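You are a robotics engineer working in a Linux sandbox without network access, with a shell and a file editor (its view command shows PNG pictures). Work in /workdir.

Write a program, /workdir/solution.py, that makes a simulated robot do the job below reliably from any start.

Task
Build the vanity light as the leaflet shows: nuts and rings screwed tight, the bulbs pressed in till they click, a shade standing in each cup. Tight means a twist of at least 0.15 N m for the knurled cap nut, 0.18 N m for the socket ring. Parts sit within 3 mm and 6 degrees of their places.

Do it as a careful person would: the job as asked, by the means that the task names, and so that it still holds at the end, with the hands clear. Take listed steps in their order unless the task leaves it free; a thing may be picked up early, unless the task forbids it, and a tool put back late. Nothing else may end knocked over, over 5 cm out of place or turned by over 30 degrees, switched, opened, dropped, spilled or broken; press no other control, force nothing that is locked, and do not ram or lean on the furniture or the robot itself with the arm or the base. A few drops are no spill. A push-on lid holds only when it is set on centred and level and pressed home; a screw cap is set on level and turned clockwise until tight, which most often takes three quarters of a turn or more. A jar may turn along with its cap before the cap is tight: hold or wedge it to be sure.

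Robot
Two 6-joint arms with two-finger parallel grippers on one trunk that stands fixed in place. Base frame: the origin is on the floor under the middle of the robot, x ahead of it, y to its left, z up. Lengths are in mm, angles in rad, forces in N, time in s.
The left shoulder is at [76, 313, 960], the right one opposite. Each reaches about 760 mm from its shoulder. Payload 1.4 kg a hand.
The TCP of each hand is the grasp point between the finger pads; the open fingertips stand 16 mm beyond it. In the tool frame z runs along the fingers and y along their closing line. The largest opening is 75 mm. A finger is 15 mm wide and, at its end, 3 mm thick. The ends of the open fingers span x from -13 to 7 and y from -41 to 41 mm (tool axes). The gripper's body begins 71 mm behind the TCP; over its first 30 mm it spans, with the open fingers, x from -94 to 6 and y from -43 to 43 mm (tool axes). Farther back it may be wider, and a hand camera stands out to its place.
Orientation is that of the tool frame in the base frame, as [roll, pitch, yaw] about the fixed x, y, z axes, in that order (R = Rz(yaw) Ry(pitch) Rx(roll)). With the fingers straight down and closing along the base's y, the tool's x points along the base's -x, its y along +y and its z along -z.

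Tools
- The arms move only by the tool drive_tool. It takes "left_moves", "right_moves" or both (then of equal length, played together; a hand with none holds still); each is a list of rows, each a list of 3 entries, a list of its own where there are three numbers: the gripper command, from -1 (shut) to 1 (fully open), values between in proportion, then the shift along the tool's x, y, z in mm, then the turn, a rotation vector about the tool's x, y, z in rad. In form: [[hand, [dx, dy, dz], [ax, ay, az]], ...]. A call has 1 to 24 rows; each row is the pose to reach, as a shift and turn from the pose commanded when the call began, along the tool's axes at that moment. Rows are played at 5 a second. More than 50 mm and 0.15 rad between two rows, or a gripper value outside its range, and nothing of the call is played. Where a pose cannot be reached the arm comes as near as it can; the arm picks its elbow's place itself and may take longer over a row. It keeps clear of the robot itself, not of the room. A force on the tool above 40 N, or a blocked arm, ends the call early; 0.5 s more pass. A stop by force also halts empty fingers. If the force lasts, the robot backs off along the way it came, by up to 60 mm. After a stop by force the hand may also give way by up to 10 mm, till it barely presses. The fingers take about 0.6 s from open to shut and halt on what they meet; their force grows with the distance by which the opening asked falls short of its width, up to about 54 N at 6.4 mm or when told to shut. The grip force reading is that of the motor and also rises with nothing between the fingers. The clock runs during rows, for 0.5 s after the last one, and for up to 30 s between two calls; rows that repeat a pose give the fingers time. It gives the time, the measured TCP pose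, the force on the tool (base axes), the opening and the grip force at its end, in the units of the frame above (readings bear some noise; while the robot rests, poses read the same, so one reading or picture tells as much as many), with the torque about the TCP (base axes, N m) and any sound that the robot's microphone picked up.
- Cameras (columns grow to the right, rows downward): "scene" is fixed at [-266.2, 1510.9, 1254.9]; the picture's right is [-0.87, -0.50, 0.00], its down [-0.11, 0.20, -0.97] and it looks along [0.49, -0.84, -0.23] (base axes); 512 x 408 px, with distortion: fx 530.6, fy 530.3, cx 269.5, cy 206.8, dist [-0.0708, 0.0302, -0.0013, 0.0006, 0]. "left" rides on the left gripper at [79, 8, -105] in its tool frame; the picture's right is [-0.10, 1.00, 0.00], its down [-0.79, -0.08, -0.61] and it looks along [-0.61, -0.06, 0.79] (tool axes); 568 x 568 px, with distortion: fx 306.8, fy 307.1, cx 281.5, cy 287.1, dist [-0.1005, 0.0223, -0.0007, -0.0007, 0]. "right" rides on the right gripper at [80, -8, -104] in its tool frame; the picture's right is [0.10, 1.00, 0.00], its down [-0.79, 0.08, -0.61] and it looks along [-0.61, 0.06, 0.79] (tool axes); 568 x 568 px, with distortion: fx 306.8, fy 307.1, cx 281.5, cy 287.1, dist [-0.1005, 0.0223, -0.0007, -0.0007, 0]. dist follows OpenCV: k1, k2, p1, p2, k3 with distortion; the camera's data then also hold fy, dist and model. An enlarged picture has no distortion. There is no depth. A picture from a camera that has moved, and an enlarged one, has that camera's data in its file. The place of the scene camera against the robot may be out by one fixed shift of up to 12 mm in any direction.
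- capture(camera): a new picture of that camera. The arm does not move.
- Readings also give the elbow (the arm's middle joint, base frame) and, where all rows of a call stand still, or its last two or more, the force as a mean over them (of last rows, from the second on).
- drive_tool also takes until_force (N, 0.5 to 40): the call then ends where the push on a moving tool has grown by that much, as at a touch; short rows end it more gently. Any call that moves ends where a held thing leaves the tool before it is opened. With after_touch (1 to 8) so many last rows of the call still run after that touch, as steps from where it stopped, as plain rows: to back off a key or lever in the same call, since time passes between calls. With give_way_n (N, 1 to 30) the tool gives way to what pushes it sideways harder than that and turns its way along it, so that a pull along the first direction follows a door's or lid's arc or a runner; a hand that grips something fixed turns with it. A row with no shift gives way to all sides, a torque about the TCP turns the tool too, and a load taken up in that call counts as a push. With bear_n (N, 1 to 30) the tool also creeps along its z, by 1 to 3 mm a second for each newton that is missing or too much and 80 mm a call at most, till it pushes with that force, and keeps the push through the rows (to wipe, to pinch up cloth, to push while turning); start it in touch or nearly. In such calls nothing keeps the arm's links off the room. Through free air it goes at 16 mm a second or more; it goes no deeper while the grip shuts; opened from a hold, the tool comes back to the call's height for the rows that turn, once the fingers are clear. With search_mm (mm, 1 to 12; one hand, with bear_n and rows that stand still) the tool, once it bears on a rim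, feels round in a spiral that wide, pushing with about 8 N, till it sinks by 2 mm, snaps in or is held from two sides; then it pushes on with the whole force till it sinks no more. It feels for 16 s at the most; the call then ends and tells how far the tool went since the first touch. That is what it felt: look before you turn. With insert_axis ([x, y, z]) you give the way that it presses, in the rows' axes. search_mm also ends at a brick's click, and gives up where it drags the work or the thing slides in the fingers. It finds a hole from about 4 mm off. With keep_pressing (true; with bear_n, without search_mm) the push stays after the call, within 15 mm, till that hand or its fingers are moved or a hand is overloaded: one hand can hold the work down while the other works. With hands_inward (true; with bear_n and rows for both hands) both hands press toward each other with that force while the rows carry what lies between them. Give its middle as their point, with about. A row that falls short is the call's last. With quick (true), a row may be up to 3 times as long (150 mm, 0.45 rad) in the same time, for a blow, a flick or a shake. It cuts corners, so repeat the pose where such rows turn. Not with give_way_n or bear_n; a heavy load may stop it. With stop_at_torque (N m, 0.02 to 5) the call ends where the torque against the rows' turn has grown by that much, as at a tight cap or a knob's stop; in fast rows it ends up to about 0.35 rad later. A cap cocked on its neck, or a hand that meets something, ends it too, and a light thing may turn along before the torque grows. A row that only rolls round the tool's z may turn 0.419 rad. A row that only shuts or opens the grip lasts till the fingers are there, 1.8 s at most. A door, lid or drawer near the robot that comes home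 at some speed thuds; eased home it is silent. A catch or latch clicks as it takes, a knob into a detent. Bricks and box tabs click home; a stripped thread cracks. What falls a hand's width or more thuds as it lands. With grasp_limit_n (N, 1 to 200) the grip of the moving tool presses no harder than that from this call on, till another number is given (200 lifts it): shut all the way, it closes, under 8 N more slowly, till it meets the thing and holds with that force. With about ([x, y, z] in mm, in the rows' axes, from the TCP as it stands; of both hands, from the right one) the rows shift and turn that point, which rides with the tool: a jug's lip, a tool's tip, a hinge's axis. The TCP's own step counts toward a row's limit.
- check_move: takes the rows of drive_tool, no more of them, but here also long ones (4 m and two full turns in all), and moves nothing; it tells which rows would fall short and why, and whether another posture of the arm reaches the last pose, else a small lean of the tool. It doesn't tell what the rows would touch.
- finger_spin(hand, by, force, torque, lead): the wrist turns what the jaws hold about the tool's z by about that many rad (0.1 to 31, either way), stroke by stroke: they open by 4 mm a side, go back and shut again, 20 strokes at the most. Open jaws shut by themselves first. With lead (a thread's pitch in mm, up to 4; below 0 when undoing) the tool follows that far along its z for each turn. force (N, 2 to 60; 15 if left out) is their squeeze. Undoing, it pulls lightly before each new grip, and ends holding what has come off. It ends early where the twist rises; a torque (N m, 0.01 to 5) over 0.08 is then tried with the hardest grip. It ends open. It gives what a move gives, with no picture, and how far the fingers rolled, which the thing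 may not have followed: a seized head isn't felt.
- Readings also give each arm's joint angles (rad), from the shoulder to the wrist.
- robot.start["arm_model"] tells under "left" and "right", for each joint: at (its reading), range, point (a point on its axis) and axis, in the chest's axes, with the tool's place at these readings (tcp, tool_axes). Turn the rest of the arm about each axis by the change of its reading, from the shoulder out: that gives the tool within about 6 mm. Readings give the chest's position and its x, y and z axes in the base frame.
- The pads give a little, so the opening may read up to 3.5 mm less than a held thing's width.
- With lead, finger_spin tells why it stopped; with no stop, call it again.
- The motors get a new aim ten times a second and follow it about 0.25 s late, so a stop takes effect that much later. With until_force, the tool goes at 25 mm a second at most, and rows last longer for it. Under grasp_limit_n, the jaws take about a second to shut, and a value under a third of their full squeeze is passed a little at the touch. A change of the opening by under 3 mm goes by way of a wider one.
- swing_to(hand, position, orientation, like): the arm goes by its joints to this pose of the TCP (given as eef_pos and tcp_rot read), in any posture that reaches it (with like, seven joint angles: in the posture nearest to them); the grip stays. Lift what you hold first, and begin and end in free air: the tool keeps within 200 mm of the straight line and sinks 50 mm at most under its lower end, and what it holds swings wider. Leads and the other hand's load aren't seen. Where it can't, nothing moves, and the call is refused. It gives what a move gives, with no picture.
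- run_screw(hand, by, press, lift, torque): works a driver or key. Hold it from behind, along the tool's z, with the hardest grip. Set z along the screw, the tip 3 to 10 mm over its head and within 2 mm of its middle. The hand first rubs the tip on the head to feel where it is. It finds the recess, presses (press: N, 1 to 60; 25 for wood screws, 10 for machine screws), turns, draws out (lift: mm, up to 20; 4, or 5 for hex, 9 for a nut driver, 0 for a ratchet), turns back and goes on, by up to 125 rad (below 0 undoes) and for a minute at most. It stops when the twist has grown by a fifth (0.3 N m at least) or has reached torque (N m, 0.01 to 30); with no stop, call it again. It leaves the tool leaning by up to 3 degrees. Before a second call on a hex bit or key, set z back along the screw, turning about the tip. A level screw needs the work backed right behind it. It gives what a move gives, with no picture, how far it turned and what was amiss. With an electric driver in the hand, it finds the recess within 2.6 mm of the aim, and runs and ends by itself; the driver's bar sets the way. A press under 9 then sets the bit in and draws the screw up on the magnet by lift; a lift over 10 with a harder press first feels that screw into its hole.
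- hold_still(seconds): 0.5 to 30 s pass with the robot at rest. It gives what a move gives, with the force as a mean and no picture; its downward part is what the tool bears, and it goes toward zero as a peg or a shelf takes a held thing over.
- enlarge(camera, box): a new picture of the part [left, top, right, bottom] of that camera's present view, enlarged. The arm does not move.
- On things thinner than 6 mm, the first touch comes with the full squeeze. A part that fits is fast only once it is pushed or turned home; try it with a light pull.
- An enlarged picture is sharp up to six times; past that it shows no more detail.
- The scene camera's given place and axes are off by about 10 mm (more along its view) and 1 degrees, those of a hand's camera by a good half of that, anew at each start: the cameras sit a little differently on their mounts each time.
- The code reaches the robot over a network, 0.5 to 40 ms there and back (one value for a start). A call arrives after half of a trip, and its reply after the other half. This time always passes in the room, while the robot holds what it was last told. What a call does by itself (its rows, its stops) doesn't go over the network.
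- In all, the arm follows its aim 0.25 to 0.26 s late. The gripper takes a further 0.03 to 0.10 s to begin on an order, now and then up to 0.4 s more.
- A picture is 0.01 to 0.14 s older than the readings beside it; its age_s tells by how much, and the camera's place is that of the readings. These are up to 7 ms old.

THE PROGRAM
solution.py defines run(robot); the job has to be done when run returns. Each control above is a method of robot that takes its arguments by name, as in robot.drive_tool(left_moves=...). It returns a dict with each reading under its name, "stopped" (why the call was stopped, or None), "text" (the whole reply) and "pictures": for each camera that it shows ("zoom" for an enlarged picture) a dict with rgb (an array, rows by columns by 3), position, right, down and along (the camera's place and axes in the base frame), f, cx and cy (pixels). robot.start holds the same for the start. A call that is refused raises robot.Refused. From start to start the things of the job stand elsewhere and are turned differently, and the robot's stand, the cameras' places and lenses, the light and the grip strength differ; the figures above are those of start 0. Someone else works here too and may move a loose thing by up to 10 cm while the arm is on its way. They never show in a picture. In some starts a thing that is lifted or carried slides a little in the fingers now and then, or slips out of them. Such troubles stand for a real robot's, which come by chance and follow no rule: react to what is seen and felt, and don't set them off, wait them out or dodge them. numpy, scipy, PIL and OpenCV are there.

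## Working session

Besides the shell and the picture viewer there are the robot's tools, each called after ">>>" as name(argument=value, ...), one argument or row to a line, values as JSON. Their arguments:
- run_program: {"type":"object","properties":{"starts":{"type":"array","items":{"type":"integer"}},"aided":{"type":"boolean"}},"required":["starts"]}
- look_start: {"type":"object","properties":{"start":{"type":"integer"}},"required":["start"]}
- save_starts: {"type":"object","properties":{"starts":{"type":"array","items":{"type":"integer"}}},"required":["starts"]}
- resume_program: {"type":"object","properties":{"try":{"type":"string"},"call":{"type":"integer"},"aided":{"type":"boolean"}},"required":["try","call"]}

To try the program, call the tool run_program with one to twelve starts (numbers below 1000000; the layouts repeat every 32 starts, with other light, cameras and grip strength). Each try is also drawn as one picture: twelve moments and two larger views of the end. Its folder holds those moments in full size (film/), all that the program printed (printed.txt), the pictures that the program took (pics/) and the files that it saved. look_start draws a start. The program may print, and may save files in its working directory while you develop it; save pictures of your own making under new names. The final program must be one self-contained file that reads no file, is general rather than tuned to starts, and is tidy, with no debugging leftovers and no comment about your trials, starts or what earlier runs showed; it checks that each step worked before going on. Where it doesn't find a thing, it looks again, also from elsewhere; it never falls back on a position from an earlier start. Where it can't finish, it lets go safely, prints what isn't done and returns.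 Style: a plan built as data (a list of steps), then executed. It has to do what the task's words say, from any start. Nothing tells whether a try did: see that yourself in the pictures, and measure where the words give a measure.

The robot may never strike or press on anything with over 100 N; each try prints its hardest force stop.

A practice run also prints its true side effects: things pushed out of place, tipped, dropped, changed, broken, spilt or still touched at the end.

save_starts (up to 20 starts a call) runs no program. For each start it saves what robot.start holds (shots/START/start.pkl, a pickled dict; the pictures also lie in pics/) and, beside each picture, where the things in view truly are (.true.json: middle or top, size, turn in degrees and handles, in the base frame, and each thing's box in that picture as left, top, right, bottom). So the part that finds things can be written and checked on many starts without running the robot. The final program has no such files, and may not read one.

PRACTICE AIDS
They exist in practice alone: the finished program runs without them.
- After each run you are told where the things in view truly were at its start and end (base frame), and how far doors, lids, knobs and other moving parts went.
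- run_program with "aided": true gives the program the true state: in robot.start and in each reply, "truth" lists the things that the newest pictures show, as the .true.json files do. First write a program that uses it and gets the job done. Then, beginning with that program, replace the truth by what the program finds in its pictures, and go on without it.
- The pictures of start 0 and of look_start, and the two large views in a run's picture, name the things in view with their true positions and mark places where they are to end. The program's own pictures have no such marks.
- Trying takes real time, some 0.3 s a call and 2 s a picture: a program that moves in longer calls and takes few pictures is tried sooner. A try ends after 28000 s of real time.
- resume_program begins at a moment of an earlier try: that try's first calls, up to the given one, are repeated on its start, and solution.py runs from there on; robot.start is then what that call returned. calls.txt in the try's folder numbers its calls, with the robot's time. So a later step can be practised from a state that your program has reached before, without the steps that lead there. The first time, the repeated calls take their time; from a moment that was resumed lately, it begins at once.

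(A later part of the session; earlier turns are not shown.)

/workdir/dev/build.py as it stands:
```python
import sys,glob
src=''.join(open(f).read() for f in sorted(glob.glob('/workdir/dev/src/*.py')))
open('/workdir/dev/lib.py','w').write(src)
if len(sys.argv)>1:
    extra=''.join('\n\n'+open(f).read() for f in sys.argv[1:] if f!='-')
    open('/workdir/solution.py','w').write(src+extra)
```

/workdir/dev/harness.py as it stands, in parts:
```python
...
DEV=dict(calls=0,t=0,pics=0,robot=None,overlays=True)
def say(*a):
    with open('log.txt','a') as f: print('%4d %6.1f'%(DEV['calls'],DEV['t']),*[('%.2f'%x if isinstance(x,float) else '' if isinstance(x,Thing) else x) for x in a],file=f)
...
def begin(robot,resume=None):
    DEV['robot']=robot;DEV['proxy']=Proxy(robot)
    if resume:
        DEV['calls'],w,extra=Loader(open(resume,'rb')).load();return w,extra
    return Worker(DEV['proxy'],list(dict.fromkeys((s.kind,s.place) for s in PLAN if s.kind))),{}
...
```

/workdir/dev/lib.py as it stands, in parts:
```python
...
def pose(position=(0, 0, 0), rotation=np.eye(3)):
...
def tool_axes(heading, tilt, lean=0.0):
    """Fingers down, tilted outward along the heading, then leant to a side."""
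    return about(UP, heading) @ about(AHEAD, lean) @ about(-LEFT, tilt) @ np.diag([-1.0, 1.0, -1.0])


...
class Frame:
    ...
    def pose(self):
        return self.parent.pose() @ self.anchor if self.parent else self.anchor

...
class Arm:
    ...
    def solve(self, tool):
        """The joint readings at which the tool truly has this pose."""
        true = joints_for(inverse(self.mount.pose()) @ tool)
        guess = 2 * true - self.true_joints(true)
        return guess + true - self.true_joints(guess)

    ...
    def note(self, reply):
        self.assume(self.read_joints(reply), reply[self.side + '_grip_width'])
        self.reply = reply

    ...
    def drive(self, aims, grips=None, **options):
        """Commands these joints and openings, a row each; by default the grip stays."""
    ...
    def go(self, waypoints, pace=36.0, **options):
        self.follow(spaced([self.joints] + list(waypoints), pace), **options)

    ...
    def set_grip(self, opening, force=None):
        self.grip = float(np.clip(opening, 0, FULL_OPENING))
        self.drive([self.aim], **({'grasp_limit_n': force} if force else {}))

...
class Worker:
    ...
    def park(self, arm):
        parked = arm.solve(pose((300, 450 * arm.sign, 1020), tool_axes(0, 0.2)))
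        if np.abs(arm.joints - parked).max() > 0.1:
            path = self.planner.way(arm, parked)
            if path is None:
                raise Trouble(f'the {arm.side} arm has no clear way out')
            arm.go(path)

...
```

```bash
cd /workdir; W=230 dev/lg 27 8 323 340; echo; W=230 dev/lg 27 0 150 185 ; echo; grep -n "TROUBLE" runs/027_start6/log.txt runs/027_start3/log.txt runs/027_start15/log.txt runs/027_start0/log.txt
```

```text
 323 843.6 see r zoom bas0.71 sle0.69
 323 843.6 >> seat [-0.46 -0.71 -0.01] TRUE [0 0] foot 39 tilt 0 yaw -86 BEL [-0.6 -0.5] 38.7
 323 843.6 STEP 7 put on the sleeve at -110 mm
 323 843.6 CHECKPOINT step 7 cpu 62
 323 843.6 fetch sleeve -110.0
 323 843.6 >> choice left 0.28 34.38 [-5.26 0.93 20.66] 
 323 843.6 pick left sleeve(498,264,739) 
 324 848.7 mv r 17 at [301 -450 1023] asked [-1068 -659 201 934 76 539] err [2 -2 -11 7 3 6] [0.9 0.6 3.1] lag [-7 -25 24 8 8 5] F [4.4 -0.8 2.7] w 45.60
 325 851.5 mv l 10 at [482 260 880] asked [-606 395 102 -919 39 408] err [-22 -29 88 -72 35 62] [-11.2 -5.3 -9.8] lag [18 50 -75 57 -24 -51] F [-0.7 0.8 2.3] w 45.50
 325 851.5 check_around left 
 326 851.5 see l wide bas0.71 cup0.47 sle0.86 bul0.49
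 327 853.5 mv l 4 at [483 261 792] asked [21 210 60 -257 -35 -61] err [-17 -11 72 -77 27 56] [-9.8 -4.3 -8.2] lag [21 32 -59 62 -38 -67] F [-0.6 -0.2 1.7] w 45.50
 328 853.5 see l zoom sle0.59
 329 855.3 mv l 4 at [491 261 762] asked [18 107 -49 -58 -28 -57] err [-18 -7 58 -79 32 59] [-5.6 -4.6 -4.3] lag [22 28 -77 64 -43 -70] F [-3.3 -0.1 3.0] w 45.50
 330 855.3 see l zoom sle0.78
 334 867.2 mv l 3 at [488 261 758] asked [0 0 0 0 0 0] err [-14 2 33 -58 36 44] [-2.6 -1.9 -1.2] lag [14 -5 -36 58 -36 -44] F [2.1 1.0 0.0] w 45.50
 334 867.2 >> grasp [4.48 4.06 1.07 1.2 11.31 -6.3 ] 
 335 869.0 grip l (0 35) 29.10 29.30
 336 870.8 mv l 4 at [485 259 799] asked [0 -140 -12 152 -0 -0] err [-17 -7 45 -72 42 44] [-3 -1.9 0.1] lag [17 -21 -65 84 -42 -44] F [2.0 1.3 -4.1] w 29.10
 337 870.8 see l zoom sle0.58
 338 873.5 TEXT drive_tool stopped in row 10 (left hand): the held thing left the tool; the commanded pose is now the measured one stopped in row 10 (left hand): the held thing left the tool; the commanded pose is now the measured
 338 873.5 TROUBLE in follow the left hand lost its hold
 338 873.5 PRINT put on the sleeve at -110 mm: the left hand lost its hold
 338 873.5 withdraw left
 339 874.6 grip l (14.1,) 13.90 0.00
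 340 876.1 mv l 4 at [504 96 905] asked [1 -67 -41 109 -1 -0] err [4 -32 10 -25 -7 -1] [2.9 -0.6 15.4] lag [1 5 -29 40 -4 1] F [-1.0 0.0 -2.6] w 13.90

 150 282.3 see r wide bas0.77
 150 282.3 >> missing [] 
 150 282.3 scene ['base(585,15,740)' 'shade(513,-199,740)' 'shade(376,-214,740)' 'cup(557,296,739)' 'shade(482,-289,740)' 'cup(431,270,739)' 'cup(725,305,739)' 'sleeve(456,127,739)' 'ring(513,151,739)' 'sleeve(518,226,739)' 'ring(
 150 282.3 fetch bar 0.0
 150 282.3 >> choice left 6.20 22.92 [-4.04 -2.65 7.11] 
 150 282.3 pick left bar(318,-32,740) 
 151 290.2 mv r 11 at [298 -449 1022] asked [-679 -526 321 373 -99 5] err [-2 -10 0 5 -4 5] [-2.4 -0.2 2.7] lag [-3 -17 13 10 -7 6] F [4.0 -1.2 2.4] w 74.80
 152 294.7 mv l 18 at [300 -28 887] asked [-1585 211 387 -981 196 -117] err [1 6 0 -0 -1 -5] [-0.1 0.4 -2.5] lag [-5 15 13 -15 12 -6] F [0.5 0.7 1.8] w 71.60
 152 294.7 check_around left 
 153 294.7 see l wide bas0.74 sha0.76 sha0.79 sha0.52 rin0.74 rin0.39 bul0.59 bul0.57 bar0.77
 154 296.8 mv l 4 at [298 -25 783] asked [-2 238 164 -409 2 6] err [0 -1 6 8 -1 -2] [-1.9 3.6 -2 ] lag [-5 22 7 -23 12 13] F [0.8 0.2 1.3] w 71.60
 155 296.8 see l wide bar0.78
 156 298.8 mv l 5 at [317 -35 753] asked [33 123 -29 -124 -17 -26] err [-3 7 -9 -7 2 -3] [1.2 -3.7 0.1] lag [8 14 -10 -8 -13 -8] F [-2.9 2.0 2.5] w 71.60
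 157 298.8 see l wide bar0.83
 159 303.9 mv l 3 at [315 -28 747] asked [0 11 0 0 0 0] err [-0 1 0 0 0 0] [-0.3 0.5 -0.7] lag [0 20 -3 -0 -0 -0] F [-1.4 1.1 2.7] w 71.60
 159 303.9 >> grasp [0.98 -1.12 0.66 -0.52 -0.23 -0.35] 
 160 305.4 grip l (0 50) 53.90 53.70
 161 307.7 TEXT drive_tool stopped in row 6 (left hand): the held thing left the tool; the commanded pose is now the measured one stopped in row 6 (left hand): the held thing left the tool; the commanded pose is now the measured o
 161 307.7 TROUBLE in follow the left hand lost its hold
 161 307.7 PRINT put on the bar at +0 mm: the left hand lost its hold
 161 307.7 withdraw left
 162 308.6 grip l (14.0,) 14.10 0.00
 163 311.2 mv l 9 at [307 -32 893] asked [1 -226 -154 381 -0 -1] err [3 -7 0 -4 0 -4] [1.8 -0.3 3 ] lag [2 -20 -19 19 -0 -7] F [0.0 -0.6 -2.7] w 14.10
 164 315.7 mv l 18 at [299 448 1024] asked [1581 -199 -390 1001 -217 114] err [-3 -10 -4 7 1 4] [-1 -1.6 3.7] lag [8 -17 -15 8 -12 7] F [-0.6 -0.4 -0.9] w 14.10
 164 315.7 withdraw right
 165 316.4 grip r (88.8,) 74.80 0.00
 165 316.4 take_stock 
 166 320.0 mv l 13 at [384 89 1011] asked [-1121 128 -50 -396 139 601] err [1 -1 5 -2 -4 -2] [-0.6 0.3 -1.2] lag [-5 22 -24 -13 15 13] F [-2.6 3.1 -2.1] w 75.00
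 167 320.0 see l wide bas0.70
 168 322.7 mv l 8 at [499 140 967] asked [283 467 -506 226 -363 -873] err [-1 -3 0 3 6 5] [-0.6 0.7 1 ] lag [5 24 -19 12 -17 -16] F [-7.3 1.1 -3.0] w 75.00
 169 322.7 see l wide bas0.76
 170 326.4 mv l 13 at [470 66 931] asked [-246 20 103 -140 553 1405] err [0 2 -1 1 -4 -5] [-0.2 -0.3 -0.5] lag [-5 19 14 -16 15 16] F [-0.6 0.9 1.2] w 75.00
 171 326.4 see l wide bas0.70
 172 329.5 mv l 10 at [476 80 923] asked [112 -247 505 -553 -444 -903] err [-4 0 -9 7 5 3] [0.2 -1.5 2.1] lag [9 -27 22 -22 -16 -14] F [4.2 -3.1 -0.1] w 75.00
 173 329.5 see l wide bas0.73
 174 333.5 mv l 14 at [393 43 943] asked [-194 193 -468 798 380 1371] err [-1 -1 -2 6 4 -1] [-0.6 0.8 0.9] lag [-3 22 -17 9 7 12] F [-5.7 5.1 -2.3] w 75.00
 175 333.5 see l wide bas0.76
 176 336.0 mv l 7 at [438 245 955] asked [498 -10 -6 67 -167 -942] err [7 1 -11 15 -3 -2] [-0.7 2.2 2.5] lag [-2 -28 -8 0 -8 -9] F [-0.3 0.7 -2.3] w 75.00
 177 336.0 see l wide bas0.74
 178 338.1 mv l 5 at [559 272 961] asked [69 100 -158 -353 24 -76] err [1 -2 -5 2 0 -1] [0.4 0.8 2.5] lag [3 23 -14 -17 11 -10] F [-7.6 -0.2 -2.4] w 75.00
 179 338.1 see l wide bas0.74
 180 341.6 mv l 12 at [486 328 963] asked [141 -70 71 348 -296 -1273] err [-4 -1 1 10 -2 3] [-2.6 -2.3 0.3] lag [8 -26 12 5 -9 -14] F [8.2 0.3 1.1] w 75.00
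 181 341.6 see l wide bas0.63
 182 343.9 mv l 6 at [522 256 931] asked [-145 6 133 -370 45 619] err [-0 -4 10 -6 2 -3] [-1 0.4 -1 ] lag [-4 25 3 -9 9 14] F [0.8 0.1 2.0] w 75.00
 183 343.9 see l wide bas0.73
 184 346.9 mv l 10 at [298 448 1023] asked [605 -566 391 331 122 65] err [-2 -11 -2 9 4 1] [-2.2 -1.3 3.3] lag [7 -16 15 6 7 10] F [4.1 1.2 2.1] w 75.00
 185 350.7 mv r 14 at [381 -53 1009] asked [1217 188 -116 -388 -178 -694] err [-12 16 -21 -2 11 10] [6.5 0.9 0.6] lag [16 5 2 -13 -22 -21] F [-3.1 -2.6 -1.3] w 74.80

runs/027_start6/log.txt:545: 421 1001.0 TROUBLE in follow the left hand lost its hold
runs/027_start6/log.txt:846: 666 1594.6 TROUBLE in follow the right hand lost its hold
runs/027_start6/log.txt:982: 790 1849.2 TROUBLE in pick the ring is not where it should be
runs/027_start6/log.txt:1109: 907 2080.1 TROUBLE in fetch no ring is in sight
runs/027_start6/log.txt:1235:1023 2310.9 TROUBLE in fetch no ring is in sight
runs/027_start3/log.txt:98:  84  185.1 TROUBLE in pick the bulb is not where it should be
runs/027_start3/log.txt:154: 129  284.7 TROUBLE in pick the bulb is not where it should be
runs/027_start3/log.txt:210: 174  384.2 TROUBLE in pick the bulb is not where it should be
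runs/027_start3/log.txt:266: 219  484.2 TROUBLE in pick the bulb is not where it should be
runs/027_start15/log.txt:826: 626 1644.6 TROUBLE in check_seat the bulb does not sit in its place
runs/027_start0/log.txt:118: 102  200.3 TROUBLE in lower the bar is stuck on its way down
runs/027_start0/log.txt:188: 161  307.7 TROUBLE in follow the left hand lost its hold
runs/027_start0/log.txt:352: 301  570.8 TROUBLE in lower the bar is stuck on its way down
```

```bash
cd /workdir; W=330 dev/lg 27 8 190 209 ' see '; W=330 dev/lg 27 8 284 295 ' see '
```

```text
 190 462.6 >> back [0.75 0.86 -1.8 ] 
 191 466.6 >> turned 38.40 0.03 22.20 19.10 -0.46 [0.94 -0.75 -2.03] 
 192 471.1 >> back [2.13 1.28 0.74] 
 193 474.9 >> turned 40.00 0.11 22.00 23.90 -0.98 [0.25 1.12 0.92] 
 194 479.4 >> back [1.3 1.26 -1.94] 
 195 483.1 >> turned 41.60 0.12 22.00 22.10 0.38 [1.62 -1.4 -0.63] 
 196 487.6 >> back [0.21 1.44 2.17] 
 197 491.3 >> turned 43.20 0.08 22.20 20.70 -1.13 [1.76 -3.25 1.68] 
 198 495.9 >> back [1.89 1 -2.07] 
 199 498.9 TEXT drive_tool stopped in row 12 (left hand): the held thing left the tool; the commanded pose is now the measured one stopped in row 12 (left hand): the held thing left the tool; the commanded pose is now the measured one
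 199 498.9 >> turned 44.80 inf 21.60 15.30 0.31 [4.07 -7.29 4.81] 
 200 502.6 >> back [4.47 -0.66 -3.63] 
 200 502.6 tighten left 0.04
 201 503.5 grip l (0 200) 21.40 50.40
 202 504.4 mv l 1 at [528 24 799] asked [0 -9 1 14 -23 -64] err [2 -1 13 -24 21 60] [4.8 -0 -2.3] lag [-2 -26 0 39 -32 -71] F [2.8 -2.4 -2.5] w 21.40
 202 504.4 >> tighten 0.24 
 203 505.3 mv l 1 at [528 23 799] asked [-1 -6 0 10 -30 -91] err [-1 5 0 -12 28 81] [4.4 -1 -2.1] lag [-4 -32 -3 27 -39 -92] F [-1.7 2.2 -3.9] w 21.40
 203 505.3 >> tighten 0.35 
 205 508.5 >> back [5.6 -1.13 11.82] 
 206 510.3 mv l 4 at [529 26 830] asked [1 1 -121 120 -0 -1] err [3 -10 69 -55 9 25] [0.7 2.5 -12.7] lag [2 31 -88 70 -9 -36] F [-3.1 1.2 -1.5] w 32.30
 206 510.3 check_seat left nut(526,24,778) 
 207 510.3 >> seat [-0.05 -0.16 -0.57] TRUE [0 55] foot 39 tilt 0 yaw -57 BEL [-0.2 55.1] 38.1
 207 510.3 STEP 4 put on the nut at +55 mm
 207 510.3 CHECKPOINT step 4 cpu 56
 207 510.3 fetch nut 55.0
 207 510.3 >> choice right 0.96 25.78 [-0.76 -4.31 20.45] 
 207 510.3 pick right nut(373,-254,739) 
 208 515.0 mv l 18 at [279 440 1014] asked [1070 -1096 957 255 -329 -1267] err [18 -123 147 -61 -12 37] [-21.1 -10.5 -6.4] lag [-13 96 -134 46 1 -48] F [2.0 1.7 2.0] w 32.30
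 209 518.9 mv r 15 at [374 -260 888] asked [575 137 398 -468 351 820] err [-3 6 1 -5 2 8] [0.9 -0.7 -1.9] lag [7 15 12 -10 9 3] F [-1.0 -0.1 2.8] w 38.50
 209 518.9 check_around right 
 284 779.3 >> turned 44.16 0.15 22.20 24.10 -3.19 [1.02 0.9 0.55] 
 285 784.4 >> back [2.95 2.45 -0.39] 
 285 784.4 tighten right 0.05
 286 785.3 grip r (0 200) 22.10 49.80
 287 786.2 mv r 1 at [531 -86 802] asked [-2 -10 16 -10 -8 -24] err [1 6 -16 10 4 19] [1.6 1.7 1.3] lag [-6 -33 29 -25 -15 -30] F [8.7 3.8 0.4] w 22.10
 287 786.2 >> tighten 0.20 
 288 787.1 mv r 1 at [530 -86 802] asked [-1 -12 30 -26 -9 -51] err [1 0 -5 4 7 31] [1.2 1.6 1.3] lag [-5 -27 18 -19 -18 -42] F [3.9 2.1 -1.7] w 22.10
 288 787.1 >> tighten 0.27 
 289 788.0 mv r 1 at [530 -86 803] asked [-0 -7 18 -20 -12 -62] err [1 8 -20 17 8 39] [1.3 2.1 1.4] lag [-1 -35 33 -32 -19 -50] F [5.4 2.1 -1.3] w 22.10
 289 788.0 >> tighten 0.39 
 291 791.3 >> back [5.78 2.86 12.18] 
 292 793.0 mv r 4 at [537 -84 850] asked [-0 -15 -91 106 0 0] err [1 -1 -24 14 -2 -1] [2.1 1.4 6.9] lag [-1 -26 5 1 2 1] F [-1.1 -0.4 -1.9] w 32.60
 292 793.0 check_seat right nut(528,-84,778) 
 293 793.0 >> seat [0.09 -0.04 0.03] TRUE [0 -55] foot 39 tilt 0 yaw 108 BEL [0.1 -55.1] 38.7
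 293 793.0 STEP 6 put on the sleeve at +0 mm
 293 793.0 CHECKPOINT step 6 cpu 59
 293 793.0 fetch sleeve 0.0
 293 793.0 >> choice right 0.27 34.38 [-3.43 -4.09 20.66] 
 293 793.0 pick right sleeve(393,131,739) 
 294 795.4 mv l 2 at [277 439 1005] asked [-12 93 -146 56 3 -27] err [13 -102 161 -62 -4 28] [-22.5 -10.9 -14.9] lag [-18 123 -180 77 15 -39] F [-3.3 -2.0 -2.2] w 32.30
 295 798.2 mv r 10 at [391 127 889] asked [522 -330 509 -637 -356 -1228] err [-3 4 -2 3 3 6] [0.9 -1 -1.7] lag [7 -31 15 -18 -14 -17] F [4.4 6.0 -0.8] w 45.60
 295 798.2 check_around right 
```

```bash
cd /workdir; grep -h "TEXT" runs/02[4-7]*/log.txt | sed 's/^ *[0-9]* *[0-9.]* *//; s/[0-9]\+/N/g' | cut -c1-330 | sort | uniq -c | sort -rn | head -30; sed -n '197,204p' runs/027_start8/calls.txt | cut -c1-300
```

```text
    108 TEXT drive_tool None stops so far: N
     22 TEXT drive_tool None heard: snap
      5 TEXT drive_tool stopped in row N (left hand): the held thing left the tool; the commanded pose is now the measured one stopped in row N (left hand): the held thing left the tool; the commanded pose is now the measured one
      3 TEXT drive_tool stopped in row N (right hand): the arm was blocked; the commanded pose is now the measured one stops so far: N | stopped in row N (right hand): the arm was blocked; the commanded pose is now the measured one
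      2 TEXT drive_tool stopped in row N (right hand): the held thing left the tool; the commanded pose is now the measured one stopped in row N (right hand): the held thing left the tool; the commanded pose is now the measured one
      2 TEXT drive_tool None right hand out of reach, approached as far as the arm can: row N (row N: the arm would meet the robot's body; short by N.N mm and N.N rad)
      2 TEXT drive_tool None heard: snap | stops so far: N
      1 TEXT drive_tool stopped in row N (right hand): the held thing left the tool; the commanded pose is now the measured one heard: thud | stopped in row N (right hand): the held thing left the tool; the commanded pose is now the measured one
      1 TEXT drive_tool stopped in row N (left hand): the arm was blocked; the commanded pose is now the measured one stops so far: N | stopped in row N (left hand): the arm was blocked; the commanded pose is now the measured one
      1 TEXT drive_tool None heard: pop | stops so far: N
      1 TEXT drive_tool None heard: pop
197 491.3 s drive_tool
198 495.9 s drive_tool
199 498.9 s drive_tool
200 502.6 s drive_tool
201 503.5 s drive_tool
202 504.4 s drive_tool
203 505.3 s drive_tool
204 506.4 s drive_tool
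```

```bash
cd /workdir; W=200 dev/lg 27 6 408 424 'CHECKP'; echo; W=200 dev/lg 27 6 652 670 'CHECKP';  echo; W=400 dev/lg 27 6 671 1030 ' mv | see |CHECKP| grip' | cut -c1-150
```

```text
 408 983.6 >> lowered 0.00 [1.36 -0.6 4.64] TRUE [-1 110] foot 63 tilt 2 yaw -92 BEL [0.4 109.2] 63.1
 409 986.5 >> lowered 0.00 [1.59 -0.85 -0.7 ] TRUE [-1 110] foot 58 tilt 2 yaw -92 BEL [0.6 108.9] 57.8
 409 986.5 let_go left 44.900000000
 411 989.5 mv l 5 at [546 137 862] asked [-2 -58 -84 143 1 1] err [1 4 -5 4 -0 2] [0.1 0.1 -0.5] lag [-5 -31 -14 11 11 9] F [-0.3 1.3 -2.8] w 72.90
 411 989.5 check_seat left cup(551,136,798) 
 412 989.5 see l zoom bas0.70 cup0.48
 412 989.5 >> seat [-0.74 0.34 0.45] TRUE [0 110] foot 59 tilt 0 yaw -92 BEL [-1.5 110.5] 58.9
 412 989.5 STEP 11 put on the cup at +110 mm
 412 989.5 fetch cup 110.0
 412 989.5 >> choice left 0.72 51.57 [-5.28 4.43 18.43] 
 412 989.5 pick left cup(599,301,739) 
 413 992.0 mv l 7 at [594 310 889] asked [487 -106 235 -362 -643 -595] err [7 0 0 4 11 2] [-0.7 5.2 -1.4] lag [-2 -27 13 -19 -22 -13] F [6.0 0.8 -0.3] w 72.90
 413 992.0 check_around left 
 414 992.0 see l wide bas0.52 sha0.57 cup0.69 bul0.61
 415 993.9 mv l 4 at [594 307 795] asked [-7 172 108 -286 -11 -1] err [2 7 -5 7 2 0] [-0.6 1.2 -2.7] lag [-7 14 18 -22 -13 -11] F [0.4 0.5 1.8] w 72.90
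 416 993.9 see l zoom cup0.72
 417 995.8 mv l 5 at [598 305 764] asked [-6 81 9 -111 1 3] err [2 2 -5 3 0 6] [0.6 1 -0.1] lag [-7 19 18 -18 11 5] F [0.5 -0.1 3.4] w 72.90
 418 995.8 see l zoom cup0.64
 419 997.2 mv l 3 at [596 305 758] asked [0 13 0 0 0 0] err [1 2 -2 2 -0 -1] [0 0.3 -0.5] lag [-1 19 -1 -2 0 1] F [-3.4 -1.5 2.2] w 72.90
 419 997.2 >> grasp [-0.98 -1.36 0.55 0.2 -0.2 -0.27] 
 420 998.5 grip l (0 35) 55.60 30.10
 421 1001.0 TEXT drive_tool stopped in row 6 (left hand): the held thing left the tool; the commanded pose is now the measured one stopped in row 6 (left hand): the held thing left the tool; the comma
 421 1001.0 TROUBLE in follow the left hand lost its hold
 421 1001.0 PRINT put on the cup at +110 mm: the left hand lost its hold
 421 1001.0 withdraw left
 422 1001.9 grip l (33.8,) 33.80 0.00
 423 1004.2 mv l 8 at [597 305 891] asked [0 -170 -108 278 -0 -0] err [0 -2 3 -7 -0 0] [0.8 0.2 1.1] lag [-0 -25 -22 22 0 -0] F [-0.1 -1.7 -2.8] w 33.80
 424 1007.4 mv l 12 at [300 450 1026] asked [383 -608 96 1051 535 79] err [1 -11 -11 6 -1 -1] [-0.1 0.2 5.7] lag [3 -16 24 9 12 12] F [2.2 0.9 1.1] w 33.80
 424 1007.4 withdraw right

 653 1562.3 >> dragged 1.20 [7.04 -0.43 -1.06 3.43 -6.65 -0.12] [-5.6 -2.5 10.0] 
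 654 1565.2 >> righted [19.43 2.83 -4.06 1.03 -0.61 -0.46] 
 655 1565.2 see r zoom bas0.56 rin0.32
 655 1565.2 >> entered [19.51 3.81 -3.6 1.13 -0.67 -0.39] [0.84 0.42 -0.33] TRUE [16 -108] foot 83 tilt 19 yaw -24 BEL [20.2 -106.4] 87.8
 656 1567.0 mv r 4 at [586 -78 878] asked [-0 -10 -32 42 0 0] err [-7 26 -65 23 2 -2] [9.8 0.5 6 ] lag [7 -54 45 -10 -2 2] F [-4.4 -1.2 -1.8] w 31.20
 657 1569.3 mv r 7 at [558 -89 866] asked [17 -242 505 -385 -11 1] err [-12 35 -39 7 -1 1] [9.1 -3.3 -4.9] lag [17 -63 51 -24 -10 10] F [6.4 2.8 -0.7] w 31.20
 658 1569.3 see r zoom bas0.56 rin0.30
 658 1569.3 see r zoom rin0.62
 660 1578.5 >> dragged 1.50 [13.68 1.98 -4.27 -2.61 7.95 1.05] [-3.2 -2.2 7.3] 
 661 1580.4 mv r 4 at [581 -81 872] asked [-0 -19 -24 42 0 0] err [-10 22 -36 8 -1 0] [8.6 -2.9 0.3] lag [10 -50 16 4 1 -0] F [-1.4 -0.6 -1.8] w 31.20
 662 1584.2 mv r 14 at [557 -89 866] asked [25 -196 553 -654 -32 -19] err [-13 31 -31 5 -1 -4] [8.4 -4.1 -5.1] lag [18 -59 43 -24 -10 -7] F [5.0 0.9 -1.8] w 31.20
 663 1584.2 see r zoom bas0.58 rin0.12
 663 1584.2 see r zoom rin0.41
 665 1593.8 >> dragged 1 [19.94 1.34 -6.05 3.19 -8.32 -0.32] [0.0 -0.8 5.0] 
 666 1594.6 TEXT drive_tool stopped in row 2 (right hand): the held thing left the tool; the commanded pose is now the measured one stopped in row 2 (right hand): the held thing left the tool; the com
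 666 1594.6 TROUBLE in follow the right hand lost its hold
 666 1594.6 PRINT put on the ring at +110 mm: the right hand lost its hold
 666 1594.6 withdraw right
 667 1595.5 grip r (14.3,) 14.10 0.10
 668 1597.1 mv r 4 at [576 -82 890] asked [-1 -75 -30 105 1 0] err [-2 -1 4 -5 0 -1] [-0 -0.9 -0.3] lag [-3 -26 -23 20 11 1] F [-0.4 0.6 -2.5] w 14.10
 669 1601.1 mv r 16 at [301 -451 1025] asked [-947 -521 -252 1719 122 531] err [-3 -3 -17 9 1 5] [0.6 -1.4 5.1] lag [-2 -24 -2 6 10 6] F [-0.3 0.5 -1.8] w 14.10
 669 1601.1 withdraw left
 670 1602.0 grip l (55.7,) 55.90 0.10
 670 1602.0 take_stock 

 707 1658.5 >> missing ['ring'] 
 745 1735.7 >> missing ['ring'] 
 783 1819.5 >> missing [] 
 783 1819.5 scene ['base(551,27,739)' 'bar(550,27,769)' 'cup(550,137,798)' 'cup(550,27,798)' 'sleeve(549,137,778)' 'sleeve(551,-83,778)' 'sleeve(550,2
 783 1819.5 fetch ring 110.0
 783 1819.5 >> choice right 10.84 -85.94 [-7.79 -1.37 14.12] 
 783 1819.5 pick right ring(353,-271,755) 
 784 1843.0 check_around right 
 790 1849.2 TROUBLE in pick the ring is not where it should be
 790 1849.2 PRINT put on the ring at +110 mm: the ring is not where it should be
 790 1849.2 withdraw right
 793 1856.5 withdraw left
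 794 1857.2 take_stock 
 831 1913.3 >> missing ['ring'] 
 869 2003.7 >> missing ['ring'] 
 907 2080.1 >> missing ['ring'] 
 907 2080.1 scene ['base(551,27,739)' 'bar(551,27,769)' 'cup(550,137,798)' 'cup(551,27,798)' 'sleeve(549,137,778)' 'sleeve(551,-83,778)' 'sleeve(550,2
 907 2080.1 fetch ring 110.0
 907 2080.1 TROUBLE in fetch no ring is in sight
 907 2080.1 PRINT put on the ring at +110 mm: no ring is in sight
 907 2080.1 withdraw right
 909 2100.7 withdraw left
 910 2101.4 take_stock 
 947 2157.9 >> missing ['ring'] 
 985 2228.4 >> missing ['ring'] 
1023 2310.9 >> missing ['ring'] 
1023 2310.9 scene ['base(551,27,739)' 'bar(551,26,769)' 'cup(550,137,798)' 'cup(551,27,798)' 'sleeve(550,136,778)' 'sleeve(552,-83,778)' 'sleeve(550,2
1023 2310.9 fetch ring 110.0
1023 2310.9 TROUBLE in fetch no ring is in sight
1023 2310.9 PRINT put on the ring at +110 mm: no ring is in sight
1023 2310.9 withdraw left
1024 2325.8 withdraw right
1026 2329.3 PRINT END False 2329.30 cpu 254
```

```bash
cd /workdir; W=200 dev/lg 27 3 76 86 'CHECKP'; echo;  W=200 dev/lg 27 15 575 815 'CHECKP| mv | see | grip |withdraw|check_a|let_go|lower '
```

```text
 76 146.6 see r wide bas0.61
 77 148.8 mv r 6 at [460 -191 992] asked [291 50 -186 92 -264 -675] err [4 -1 1 4 -0 5] [-1.4 1.1 0.1] lag [0 22 -20 11 -11 -16] F [-8.1 -2.3 -2.9] w 74.90
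 78 148.8 see r wide bas0.71
 78 148.8 >> missing [] 
 78 148.8 scene ['base(586,20,739)' 'bar(363,14,739)' 'shade(583,-257,740)' 'shade(364,-205,739)' 'shade(468,-255,739)' 'cup(396,313,739)' 'cup(681,299,739)' 'cup(502,192,739)' 'ring(441,32,739)' 'sle
 78 148.8 STEP 0 make room
 78 148.8 >> detour 8.24 TRUE [42 -97] foot 0 tilt 0 yaw -83 BEL [42.3 -97.7] 0.0
 78 148.8 pick right bulb(628,-77,740) 
 79 181.4 mv r 9 at [621 -79 890] asked [118 189 339 -1239 -182 -545] err [1 -4 4 -1 4 5] [-0.9 0.4 0.5] lag [4 25 9 -14 -15 -16] F [1.0 0.2 2.6] w 31.00
 79 181.4 check_around right 
 80 181.4 see r wide bas0.71
 81 183.2 mv r 3 at [620 -82 825] asked [-0 96 82 -178 -4 -5] err [-0 5 -0 4 -2 2] [-1.1 -1.2 -3.6] lag [0 16 13 -19 -9 -13] F [-0.1 -0.6 1.5] w 31.00
 82 183.2 see r zoom 
 82 183.2 see r zoom bul0.46
 82 183.2 SPIN free before 50 after 50
 83 185.1 mv r 4 at [627 -80 798] asked [-3 73 4 -103 6 1] err [-2 -2 0 2 4 3] [0.1 -0.6 0.9] lag [-3 23 13 -17 7 8] F [-0.6 0.8 1.2] w 31.00
 84 185.1 see r zoom 
 84 185.1 see r zoom 
 84 185.1 TROUBLE in pick the bulb is not where it should be
 84 185.1 PRINT make room: the bulb is not where it should be
 84 185.1 withdraw right
 85 186.1 grip r (45.0,) 44.60 0.00
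 86 188.5 mv r 8 at [628 -80 889] asked [-1 -158 -104 262 0 0] err [-1 2 1 -5 -2 -1] [0.8 -0.8 -0.9] lag [-3 -29 -20 20 2 1] F [0.3 0.7 -2.3] w 44.60

 575 1507.5 >> turned 3.84 0.03 32.00 25.50 -0.92 [0.91 -0.6 1.26] 
 576 1512.8 >> back [-0.01 0.07 0.03] 
 577 1517.0 >> turned 5.76 0.02 31.60 20.80 -0.95 [0.28 -0.16 0.01] 
 578 1522.2 >> back [0.03 0.37 -0.07] 
 579 1526.5 >> turned 7.68 0.03 31.60 25.50 -0.90 [-0.1 0.1 -0.95] 
 580 1531.7 >> back [-0.68 0.07 -0.05] 
 581 1536.0 >> turned 9.60 0.01 31.80 25.10 -0.86 [0.2 0.13 -0.11] 
 582 1541.2 >> back [0.28 1.08 0.1 ] 
 583 1545.1 >> turned 11.52 0.02 31.40 20.20 -0.93 [0.88 -0.5 -0.02] 
 584 1550.4 >> back [-0.55 0.21 -0.56] 
 585 1554.8 >> turned 13.44 0.01 31.90 25.60 -0.54 [0.33 -0.02 -0.49] 
 586 1559.7 >> back [-0.55 0.67 0.62] 
 587 1564.0 >> turned 15.36 0.04 31.80 25.60 -0.97 [0.66 -0.19 0.45] 
 588 1569.0 >> back [-0.55 -0.13 -1.12] 
 589 1573.3 >> turned 17.28 0.03 31.00 19.70 -0.19 [0.04 0.33 -0.91] 
 590 1578.5 >> back [0.3 0.21 0.13] 
 591 1582.4 >> turned 19.20 0.27 32.20 29.30 -0.28 [0.34 -0.04 0.34] 
 592 1587.5 >> back [-0.39 0.07 0.7 ] 
 592 1587.5 tighten right 0.07
 594 1589.9 >> tighten -0.01 
 595 1590.8 >> tighten 0.28 
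 596 1591.8 >> tighten 0.31 
 597 1592.7 >> tighten 0.37 
 599 1596.0 >> back [0.42 0.61 11.46] 
 600 1597.7 check_seat right ring(526,-91,802) 
 601 1597.7 >> seat [0.09 0.01 1.22] TRUE [0 0] foot 63 tilt 0 yaw 54 BEL [-0.2 -110 ] 63.9
 601 1597.7 STEP 18 put on the bulb at +0 mm
 601 1597.7 fetch bulb 0.0
 601 1597.7 >> choice right 6.21 60.16 [0 11.77 38.52] 
 601 1597.7 pick right bulb(405,-106,747) 
 605 1607.9 SPIN free before -0 after -0
 609 1612.6 >> grasp [-2.48 -0.15 -0.75 -3 0.33 -0.24] 
 612 1615.9 SPIN held before -0 after -1
 616 1623.1 SPIN held before 19 after 6
 616 1623.1 enter right 
 620 1635.9 >> dragged 1 [-2.02 2.54 -6.33 5.22 -4.86 0.54] [2.9 0.8 0.4] 
 621 1638.9 >> righted [-2.03 1.73 -8.57 0.19 0.29 0.34] 
 622 1638.9 >> entered [-0.25 1.59 -6.36 0.24 -0.55 0.09] [0.96 0.21 0.19] TRUE [-2 0] foot 84 tilt 5 yaw 84 BEL [-0.4 1.5] 85.0
 622 1638.9 press_home right 
 623 1641.9 TEXT drive_tool None heard: snap
 623 1641.9 >> home 4 [0.22 0.11 -0.99] [-1.3 -1.0 4.6] TRUE [-2 0] foot 81 tilt 4 yaw 84 BEL [0.1 0.3] 80.0
 625 1644.6 check_seat right bulb(526,18,821) 
 626 1644.6 >> seat [0.45 -0.72 2.93] TRUE [0 0] foot 81 tilt 0 yaw 84 BEL [1 0.5] 83.9
 626 1644.6 TROUBLE in check_seat the bulb does not sit in its place
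 626 1644.6 PRINT put on the bulb at +0 mm: the bulb does not sit in its place
 630 1652.4 take_stock 
 667 1711.8 >> missing [] 
 667 1711.8 scene ['base(526,19,740)' 'bar(525,19,769)' 'cup(525,19,798)' 'cup(527,129,799)' 'cup(525,-91,798)' 'sleeve(525,129,778)' 'sleeve(525,-91,778)' 'sleeve(525,18,778)' 'ring(526,128,803)' 'ri
 667 1711.8 fetch bulb 0.0
 667 1711.8 >> choice left 0.33 42.97 [3.09 5.36 38.48] 
 667 1711.8 pick left bulb(525,18,823) 
 672 1728.2 SPIN free before 6 after 6
 676 1735.2 >> grasp [1.02 0.79 2.26 -0.4 -0.55 -0.08] 
 678 1738.5 TEXT drive_tool None heard: pop
 679 1738.5 SPIN held before 5 after 4
 682 1740.1 SPIN held before 4 after 4
 682 1740.1 enter left 
 686 1752.3 >> dragged 1 [-0.57 0.88 -8.89 -5.91 -5.26 0.59] [0.7 -1.4 -0.1] 
 687 1755.3 >> righted [-0.87 -0.47 -8.64 -0.31 0.62 -0.25] 
 688 1755.3 >> entered [-0.56 0.08 -8.03 -0.04 0.96 -0.23] [0.83 -0.52 -0.18] TRUE [0 1] foot 84 tilt 1 yaw 86 BEL [0 0.1] 83.4
 688 1755.3 press_home left 
 689 1758.3 TEXT drive_tool None heard: snap
 689 1758.3 >> home 4 [-0.49 1.1 -1.53] [0.9 -0.1 8.6] TRUE [0 0] foot 81 tilt 0 yaw 86 BEL [-0.8 -0.5] 79.5
 691 1761.2 check_seat left bulb(526,18,821) 
 692 1761.2 >> seat [0.04 0.09 0.95] TRUE [0 0] foot 81 tilt 0 yaw 86 BEL [0 0] 82.0
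 692 1761.2 STEP 19 put on the bulb at -110 mm
 692 1761.2 fetch bulb -110.0
 692 1761.2 >> choice left 0.32 25.78 [2.19 3.79 39.45] 
 692 1761.2 pick left bulb(443,141,739) 
 696 1769.1 SPIN free before -2 after -1
 699 1772.9 >> grasp [1.3 2.02 0.8 -0.06 0 -0.16] 
 702 1776.2 SPIN held before -2 after -3
 705 1779.5 SPIN held before -2 after -1
 705 1779.5 enter left 
 709 1791.8 >> dragged 1 [-1.43 1.84 -5.59 -5.76 -5.13 0.84] [0.5 -2.0 1.5] 
 710 1794.7 >> righted [-1.28 -0.59 -7.25 -0.52 0.24 -0.22] 
 711 1794.7 >> entered [-0.24 0.48 -6.47 -0.2 0.49 -0.07] [0.73 -0.51 -0.45] TRUE [0 111] foot 85 tilt 1 yaw 91 BEL [0.4 110.6] 84.9
 711 1794.7 press_home left 
 712 1797.8 TEXT drive_tool None heard: snap
 712 1797.8 >> home 4 [-0.75 0.5 -0.91] [1.6 0.1 7.8] TRUE [0 110] foot 81 tilt 1 yaw 91 BEL [0.1 109.3] 80.1
 714 1800.2 check_seat left bulb(527,128,820) 
 715 1800.2 >> seat [0.28 0.4 1.21] TRUE [0 110] foot 81 tilt 0 yaw 91 BEL [-0 110.3] 82.2
 715 1800.2 STEP 20 put on the bulb at +110 mm
 715 1800.2 fetch bulb 110.0
 715 1800.2 >> choice right 0.39 34.38 [-4.09 3.43 39.16] 
 715 1800.2 pick right bulb(482,-158,739) 
 720 1810.3 SPIN 31.80 -7.39
 720 1810.3 >> choice right 0.64 34.38 [-1.83 -5.02 39.16] 
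 720 1810.3 pick right bulb(482,-159,739) 
 727 1820.8 >> grasp [-1.36 -0.04 -1.11 0.02 0.79 -0.3 ] 
 730 1823.9 SPIN -8.01 -9.87
 733 1828.6 SPIN -88.56 -87.77
 733 1828.6 enter right 
 737 1840.9 >> dragged 1 [-1.41 3.4 -2.23 -6.49 -6.29 1.1 ] [0.3 -1.4 3.2] 
 738 1843.8 >> righted [-0.62 -0.46 -10 -1 -0.18 -0.22] 
 739 1843.8 >> entered [0.75 -0 -8.56 -1.03 -0.94 -0.24] [0.92 -0.25 -0.31] TRUE [0 0] foot 81 tilt 0 yaw 86 BEL [0.1 -109.5] 82.9
 739 1843.8 press_home right 
 740 1846.8 TEXT drive_tool None heard: snap
 740 1846.8 >> home 4 [0.53 1.02 -0.44] [-4.9 -2.2 4.6] TRUE [0 0] foot 81 tilt 0 yaw 86 BEL [0.5 -110.2] 80.6
 742 1849.5 check_seat right bulb(525,-91,821) 
 743 1849.5 >> seat [0.01 -0.06 0.79] TRUE [0 0] foot 81 tilt 0 yaw 86 BEL [-0.3 -110 ] 81.8
 743 1849.5 STEP 21 put on the shade at +0 mm
 743 1849.5 fetch shade 0.0
 743 1849.5 >> choice right 0.52 42.97 [-6.09 -1.07 64.48] 
 743 1849.5 pick right shade(554,-195,739) 
 750 1858.0 >> grasp [1.56 -1.31 0.4 -0.12 0.24 -0.16] 
 757 1868.0 enter right 
 761 1880.4 >> dragged 1 [-4.09 2.86 -10.32 1.38 -1.9 0.8 ] [1.3 1.6 -0.2] 
 762 1883.3 >> righted [-3.86 0.39 -10.9 -0.16 0.15 -0.22] 
 763 1883.3 >> entered [-2.23 1.32 -11.45 0.79 -1.48 -0.22] [0.82 0.55 -0.16] TRUE [-2 -2] foot 63 tilt 2 yaw -75 BEL [-3.2 0.8] 63.0
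 763 1883.3 >> lowered 0.00 [-1.64 2 0.65] TRUE [-2 -2] foot 63 tilt 2 yaw -75 BEL [-3.2 0.8] 63.0
 765 1887.1 check_seat right shade(526,18,802) 
 766 1887.1 >> seat [-0.87 0.06 1.1 ] TRUE [-1 -1] foot 63 tilt 0 yaw -74 BEL [-0.9 -0.4] 63.4
 766 1887.1 STEP 22 put on the shade at -110 mm
 766 1887.1 fetch shade -110.0
 766 1887.1 >> choice right 0.95 60.16 [-7.32 -1.29 62.03] 
 766 1887.1 pick right shade(583,-270,739) 
 773 1895.6 >> grasp [0.72 1.65 1.66 -0.04 -0.06 0.15] 
 780 1906.7 enter right 
 784 1918.2 >> dragged 1 [-5.29 0.9 -10.16 1.19 -1.7 0.93] [3.8 1.4 -0.3] 
 785 1921.3 >> righted [-5.33 -0.1 -10 -0.04 0.08 0.07] 
 786 1921.3 >> entered [-5.33 -0.1 -10 -0.04 0.08 0.07] [0.82 0.55 0.13] TRUE [-3 108] foot 63 tilt 5 yaw -75 BEL [-4.8 110 ] 64.4
 786 1921.3 >> lowered 0.00 [-5.04 1.71 2.09] TRUE [-3 108] foot 63 tilt 5 yaw -75 BEL [-4.8 110 ] 64.4
 788 1925.1 check_seat right shade(526,128,802) 
 789 1925.1 >> seat [0.98 0.01 0.77] TRUE [2 111] foot 63 tilt 0 yaw -74 BEL [1.5 110.4] 63.0
 789 1925.1 STEP 23 put on the shade at +110 mm
 789 1925.1 fetch shade 110.0
 789 1925.1 >> choice right 0.44 34.38 [-5.34 0 65.16] 
 789 1925.1 pick right shade(470,-243,739) 
 796 1933.7 >> grasp [2.2 -0.39 2.07 -0.05 -0.14 -0.01] 
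 803 1942.9 enter right 
 807 1953.9 >> dragged 1 [1.01 1.7 -1.86 1.22 -3.29 0.7 ] [-0.3 0.1 2.4] 
 808 1957.3 >> righted [-2.38 0.04 -11.93 -0.27 1 0.06] 
 809 1957.3 >> entered [-2.14 0.11 -11.9 -0.13 0.59 0.05] [0.87 0.39 -0.31] TRUE [-2 -111] foot 63 tilt 0 yaw 155 BEL [-2 -109.8] 62.5
 809 1957.3 >> lowered 0.00 [-1.96 0.83 0.2 ] TRUE [-2 -111] foot 63 tilt 0 yaw 155 BEL [-2 -109.8] 62.5
 811 1961.1 check_seat right shade(525,-91,802) 
 812 1961.1 >> seat [-1.21 -0.41 1.2 ] TRUE [-2 -111] foot 63 tilt 0 yaw 155 BEL [-1.7 -110.9] 63.5
 815 1966.7 PRINT END True 1966.70 cpu 166
```

```bash
cd /workdir/dev; cat > x2.py <<'E'
@guarded
def run(robot):
    w,_=begin(robot)
    l,r=w.scene.arms
    def sync(a):
        rep=a.reply;j=a.joints.copy();t=DEV['t']
        rep2=a.robot.swing_to(hand=a.side,position=list(rep[a.side+'_eef_pos']),orientation=list(rep[a.side+'_tcp_rot']),like=list(rep[a.side+'_joint angles']))
        a.note(rep2);a.partner.note(rep2);a.aim=j
        say('SYNC',a.side,((a.joints-j)*1e3).round(0),DEV['t']-t,a.opening,rep2['text'][-200:].replace('\n','|'))
    def tour(a):
        for p,h,t in [((450,200,930),0.3,0.4),((560,100,960),-0.4,0.7),((400,300,980),0,0.2),((520,150,940),0.5,0.5),((300,450,1020),0,0.2)]:
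            a.go([a.solve(pose((p[0],p[1]*a.sign,p[2]),tool_axes(h*a.sign,t)))])
    w.park(r);l.set_grip(30);tour(l)
    sync(l);tour(l)
    say('spoil');l.aim=l.aim+np.array([.02,-.04,.03,.02,.03,-.05]);tour(l)
    sync(l);tour(l)
    say('right before');tour(r)
    say('stop left')
    try:
        l.drive([l.aim+np.array([-.3,0,0,0,0,0])],until_force=0.5)
    except Trouble as e: say(e)
    say('right after');tour(r);sync(r);tour(r)
    say('left after');tour(l)
E
python3 build.py harness.py x2.py
```

```text
(no output)
```

>>> run_program(
  starts=[32],
)

```text
start 32: the program ran to its end; ended at 112 s after 46 calls; force stops 0; side effects: none; picture: runs/028_start32/film.png
truly, at the start (base frame, mm): cover bar middle [380.0, 45.0, 744.0], turned -90.0 degrees; stem sleeve middle [364.0, 270.0, 750.0], turned -100.0 degrees; shade cup middle [435.0, 274.0, 748.0], turned -89.0 degrees; opal shade middle [520.0, -196.0, 782.0], turned -145.0 degrees; stem sleeve middle [461.0, 131.0, 750.0], turned -12.0 degrees; shade cup middle [561.0, 300.0, 748.0], turned 107.0 degrees; opal shade middle [383.0, -212.0, 782.0], turned 157.0 degrees; stem sleeve middle [522.0, 231.0, 750.0], turned 3.0 degrees; shade cup middle [727.0, 310.0, 748.0], turned -179.0 degrees; opal shade middle [490.0, -286.0, 782.0], turned 73.0 degrees; knurled cap nut middle [447.0, 49.0, 749.0], turned -113.0 degrees; knurled cap nut middle [394.0, -282.0, 749.0], turned -144.0 degrees; socket ring middle [608.0, -263.0, 753.0], turned 114.0 degrees; capsule bulb middle [548.0, -29.0, 766.0], turned -46.0 degrees; socket ring middle [487.0, -93.0, 753.0], turned -99.0 degrees; capsule bulb middle [474.0, -24.0, 766.0], turned 168.0 degrees
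truly, at the end (base frame, mm): cover bar middle [380.0, 45.0, 744.0], turned -90.0 degrees; stem sleeve middle [364.0, 270.0, 750.0], turned -100.0 degrees; shade cup middle [435.0, 274.0, 748.0], turned -89.0 degrees; opal shade middle [520.0, -196.0, 782.0], turned -145.0 degrees; stem sleeve middle [461.0, 131.0, 750.0], turned -12.0 degrees; shade cup middle [561.0, 300.0, 748.0], turned 107.0 degrees; opal shade middle [383.0, -212.0, 782.0], turned 157.0 degrees; stem sleeve middle [522.0, 231.0, 750.0], turned 3.0 degrees; shade cup middle [727.0, 310.0, 748.0], turned -179.0 degrees; opal shade middle [490.0, -286.0, 782.0], turned 73.0 degrees; knurled cap nut middle [447.0, 49.0, 749.0], turned -113.0 degrees; knurled cap nut middle [394.0, -282.0, 749.0], turned -144.0 degrees; socket ring middle [608.0, -263.0, 753.0], turned 114.0 degrees; capsule bulb middle [548.0, -29.0, 766.0], turned -46.0 degrees; socket ring middle [487.0, -93.0, 753.0], turned -99.0 degrees; capsule bulb middle [474.0, -24.0, 766.0], turned 168.0 degrees
```

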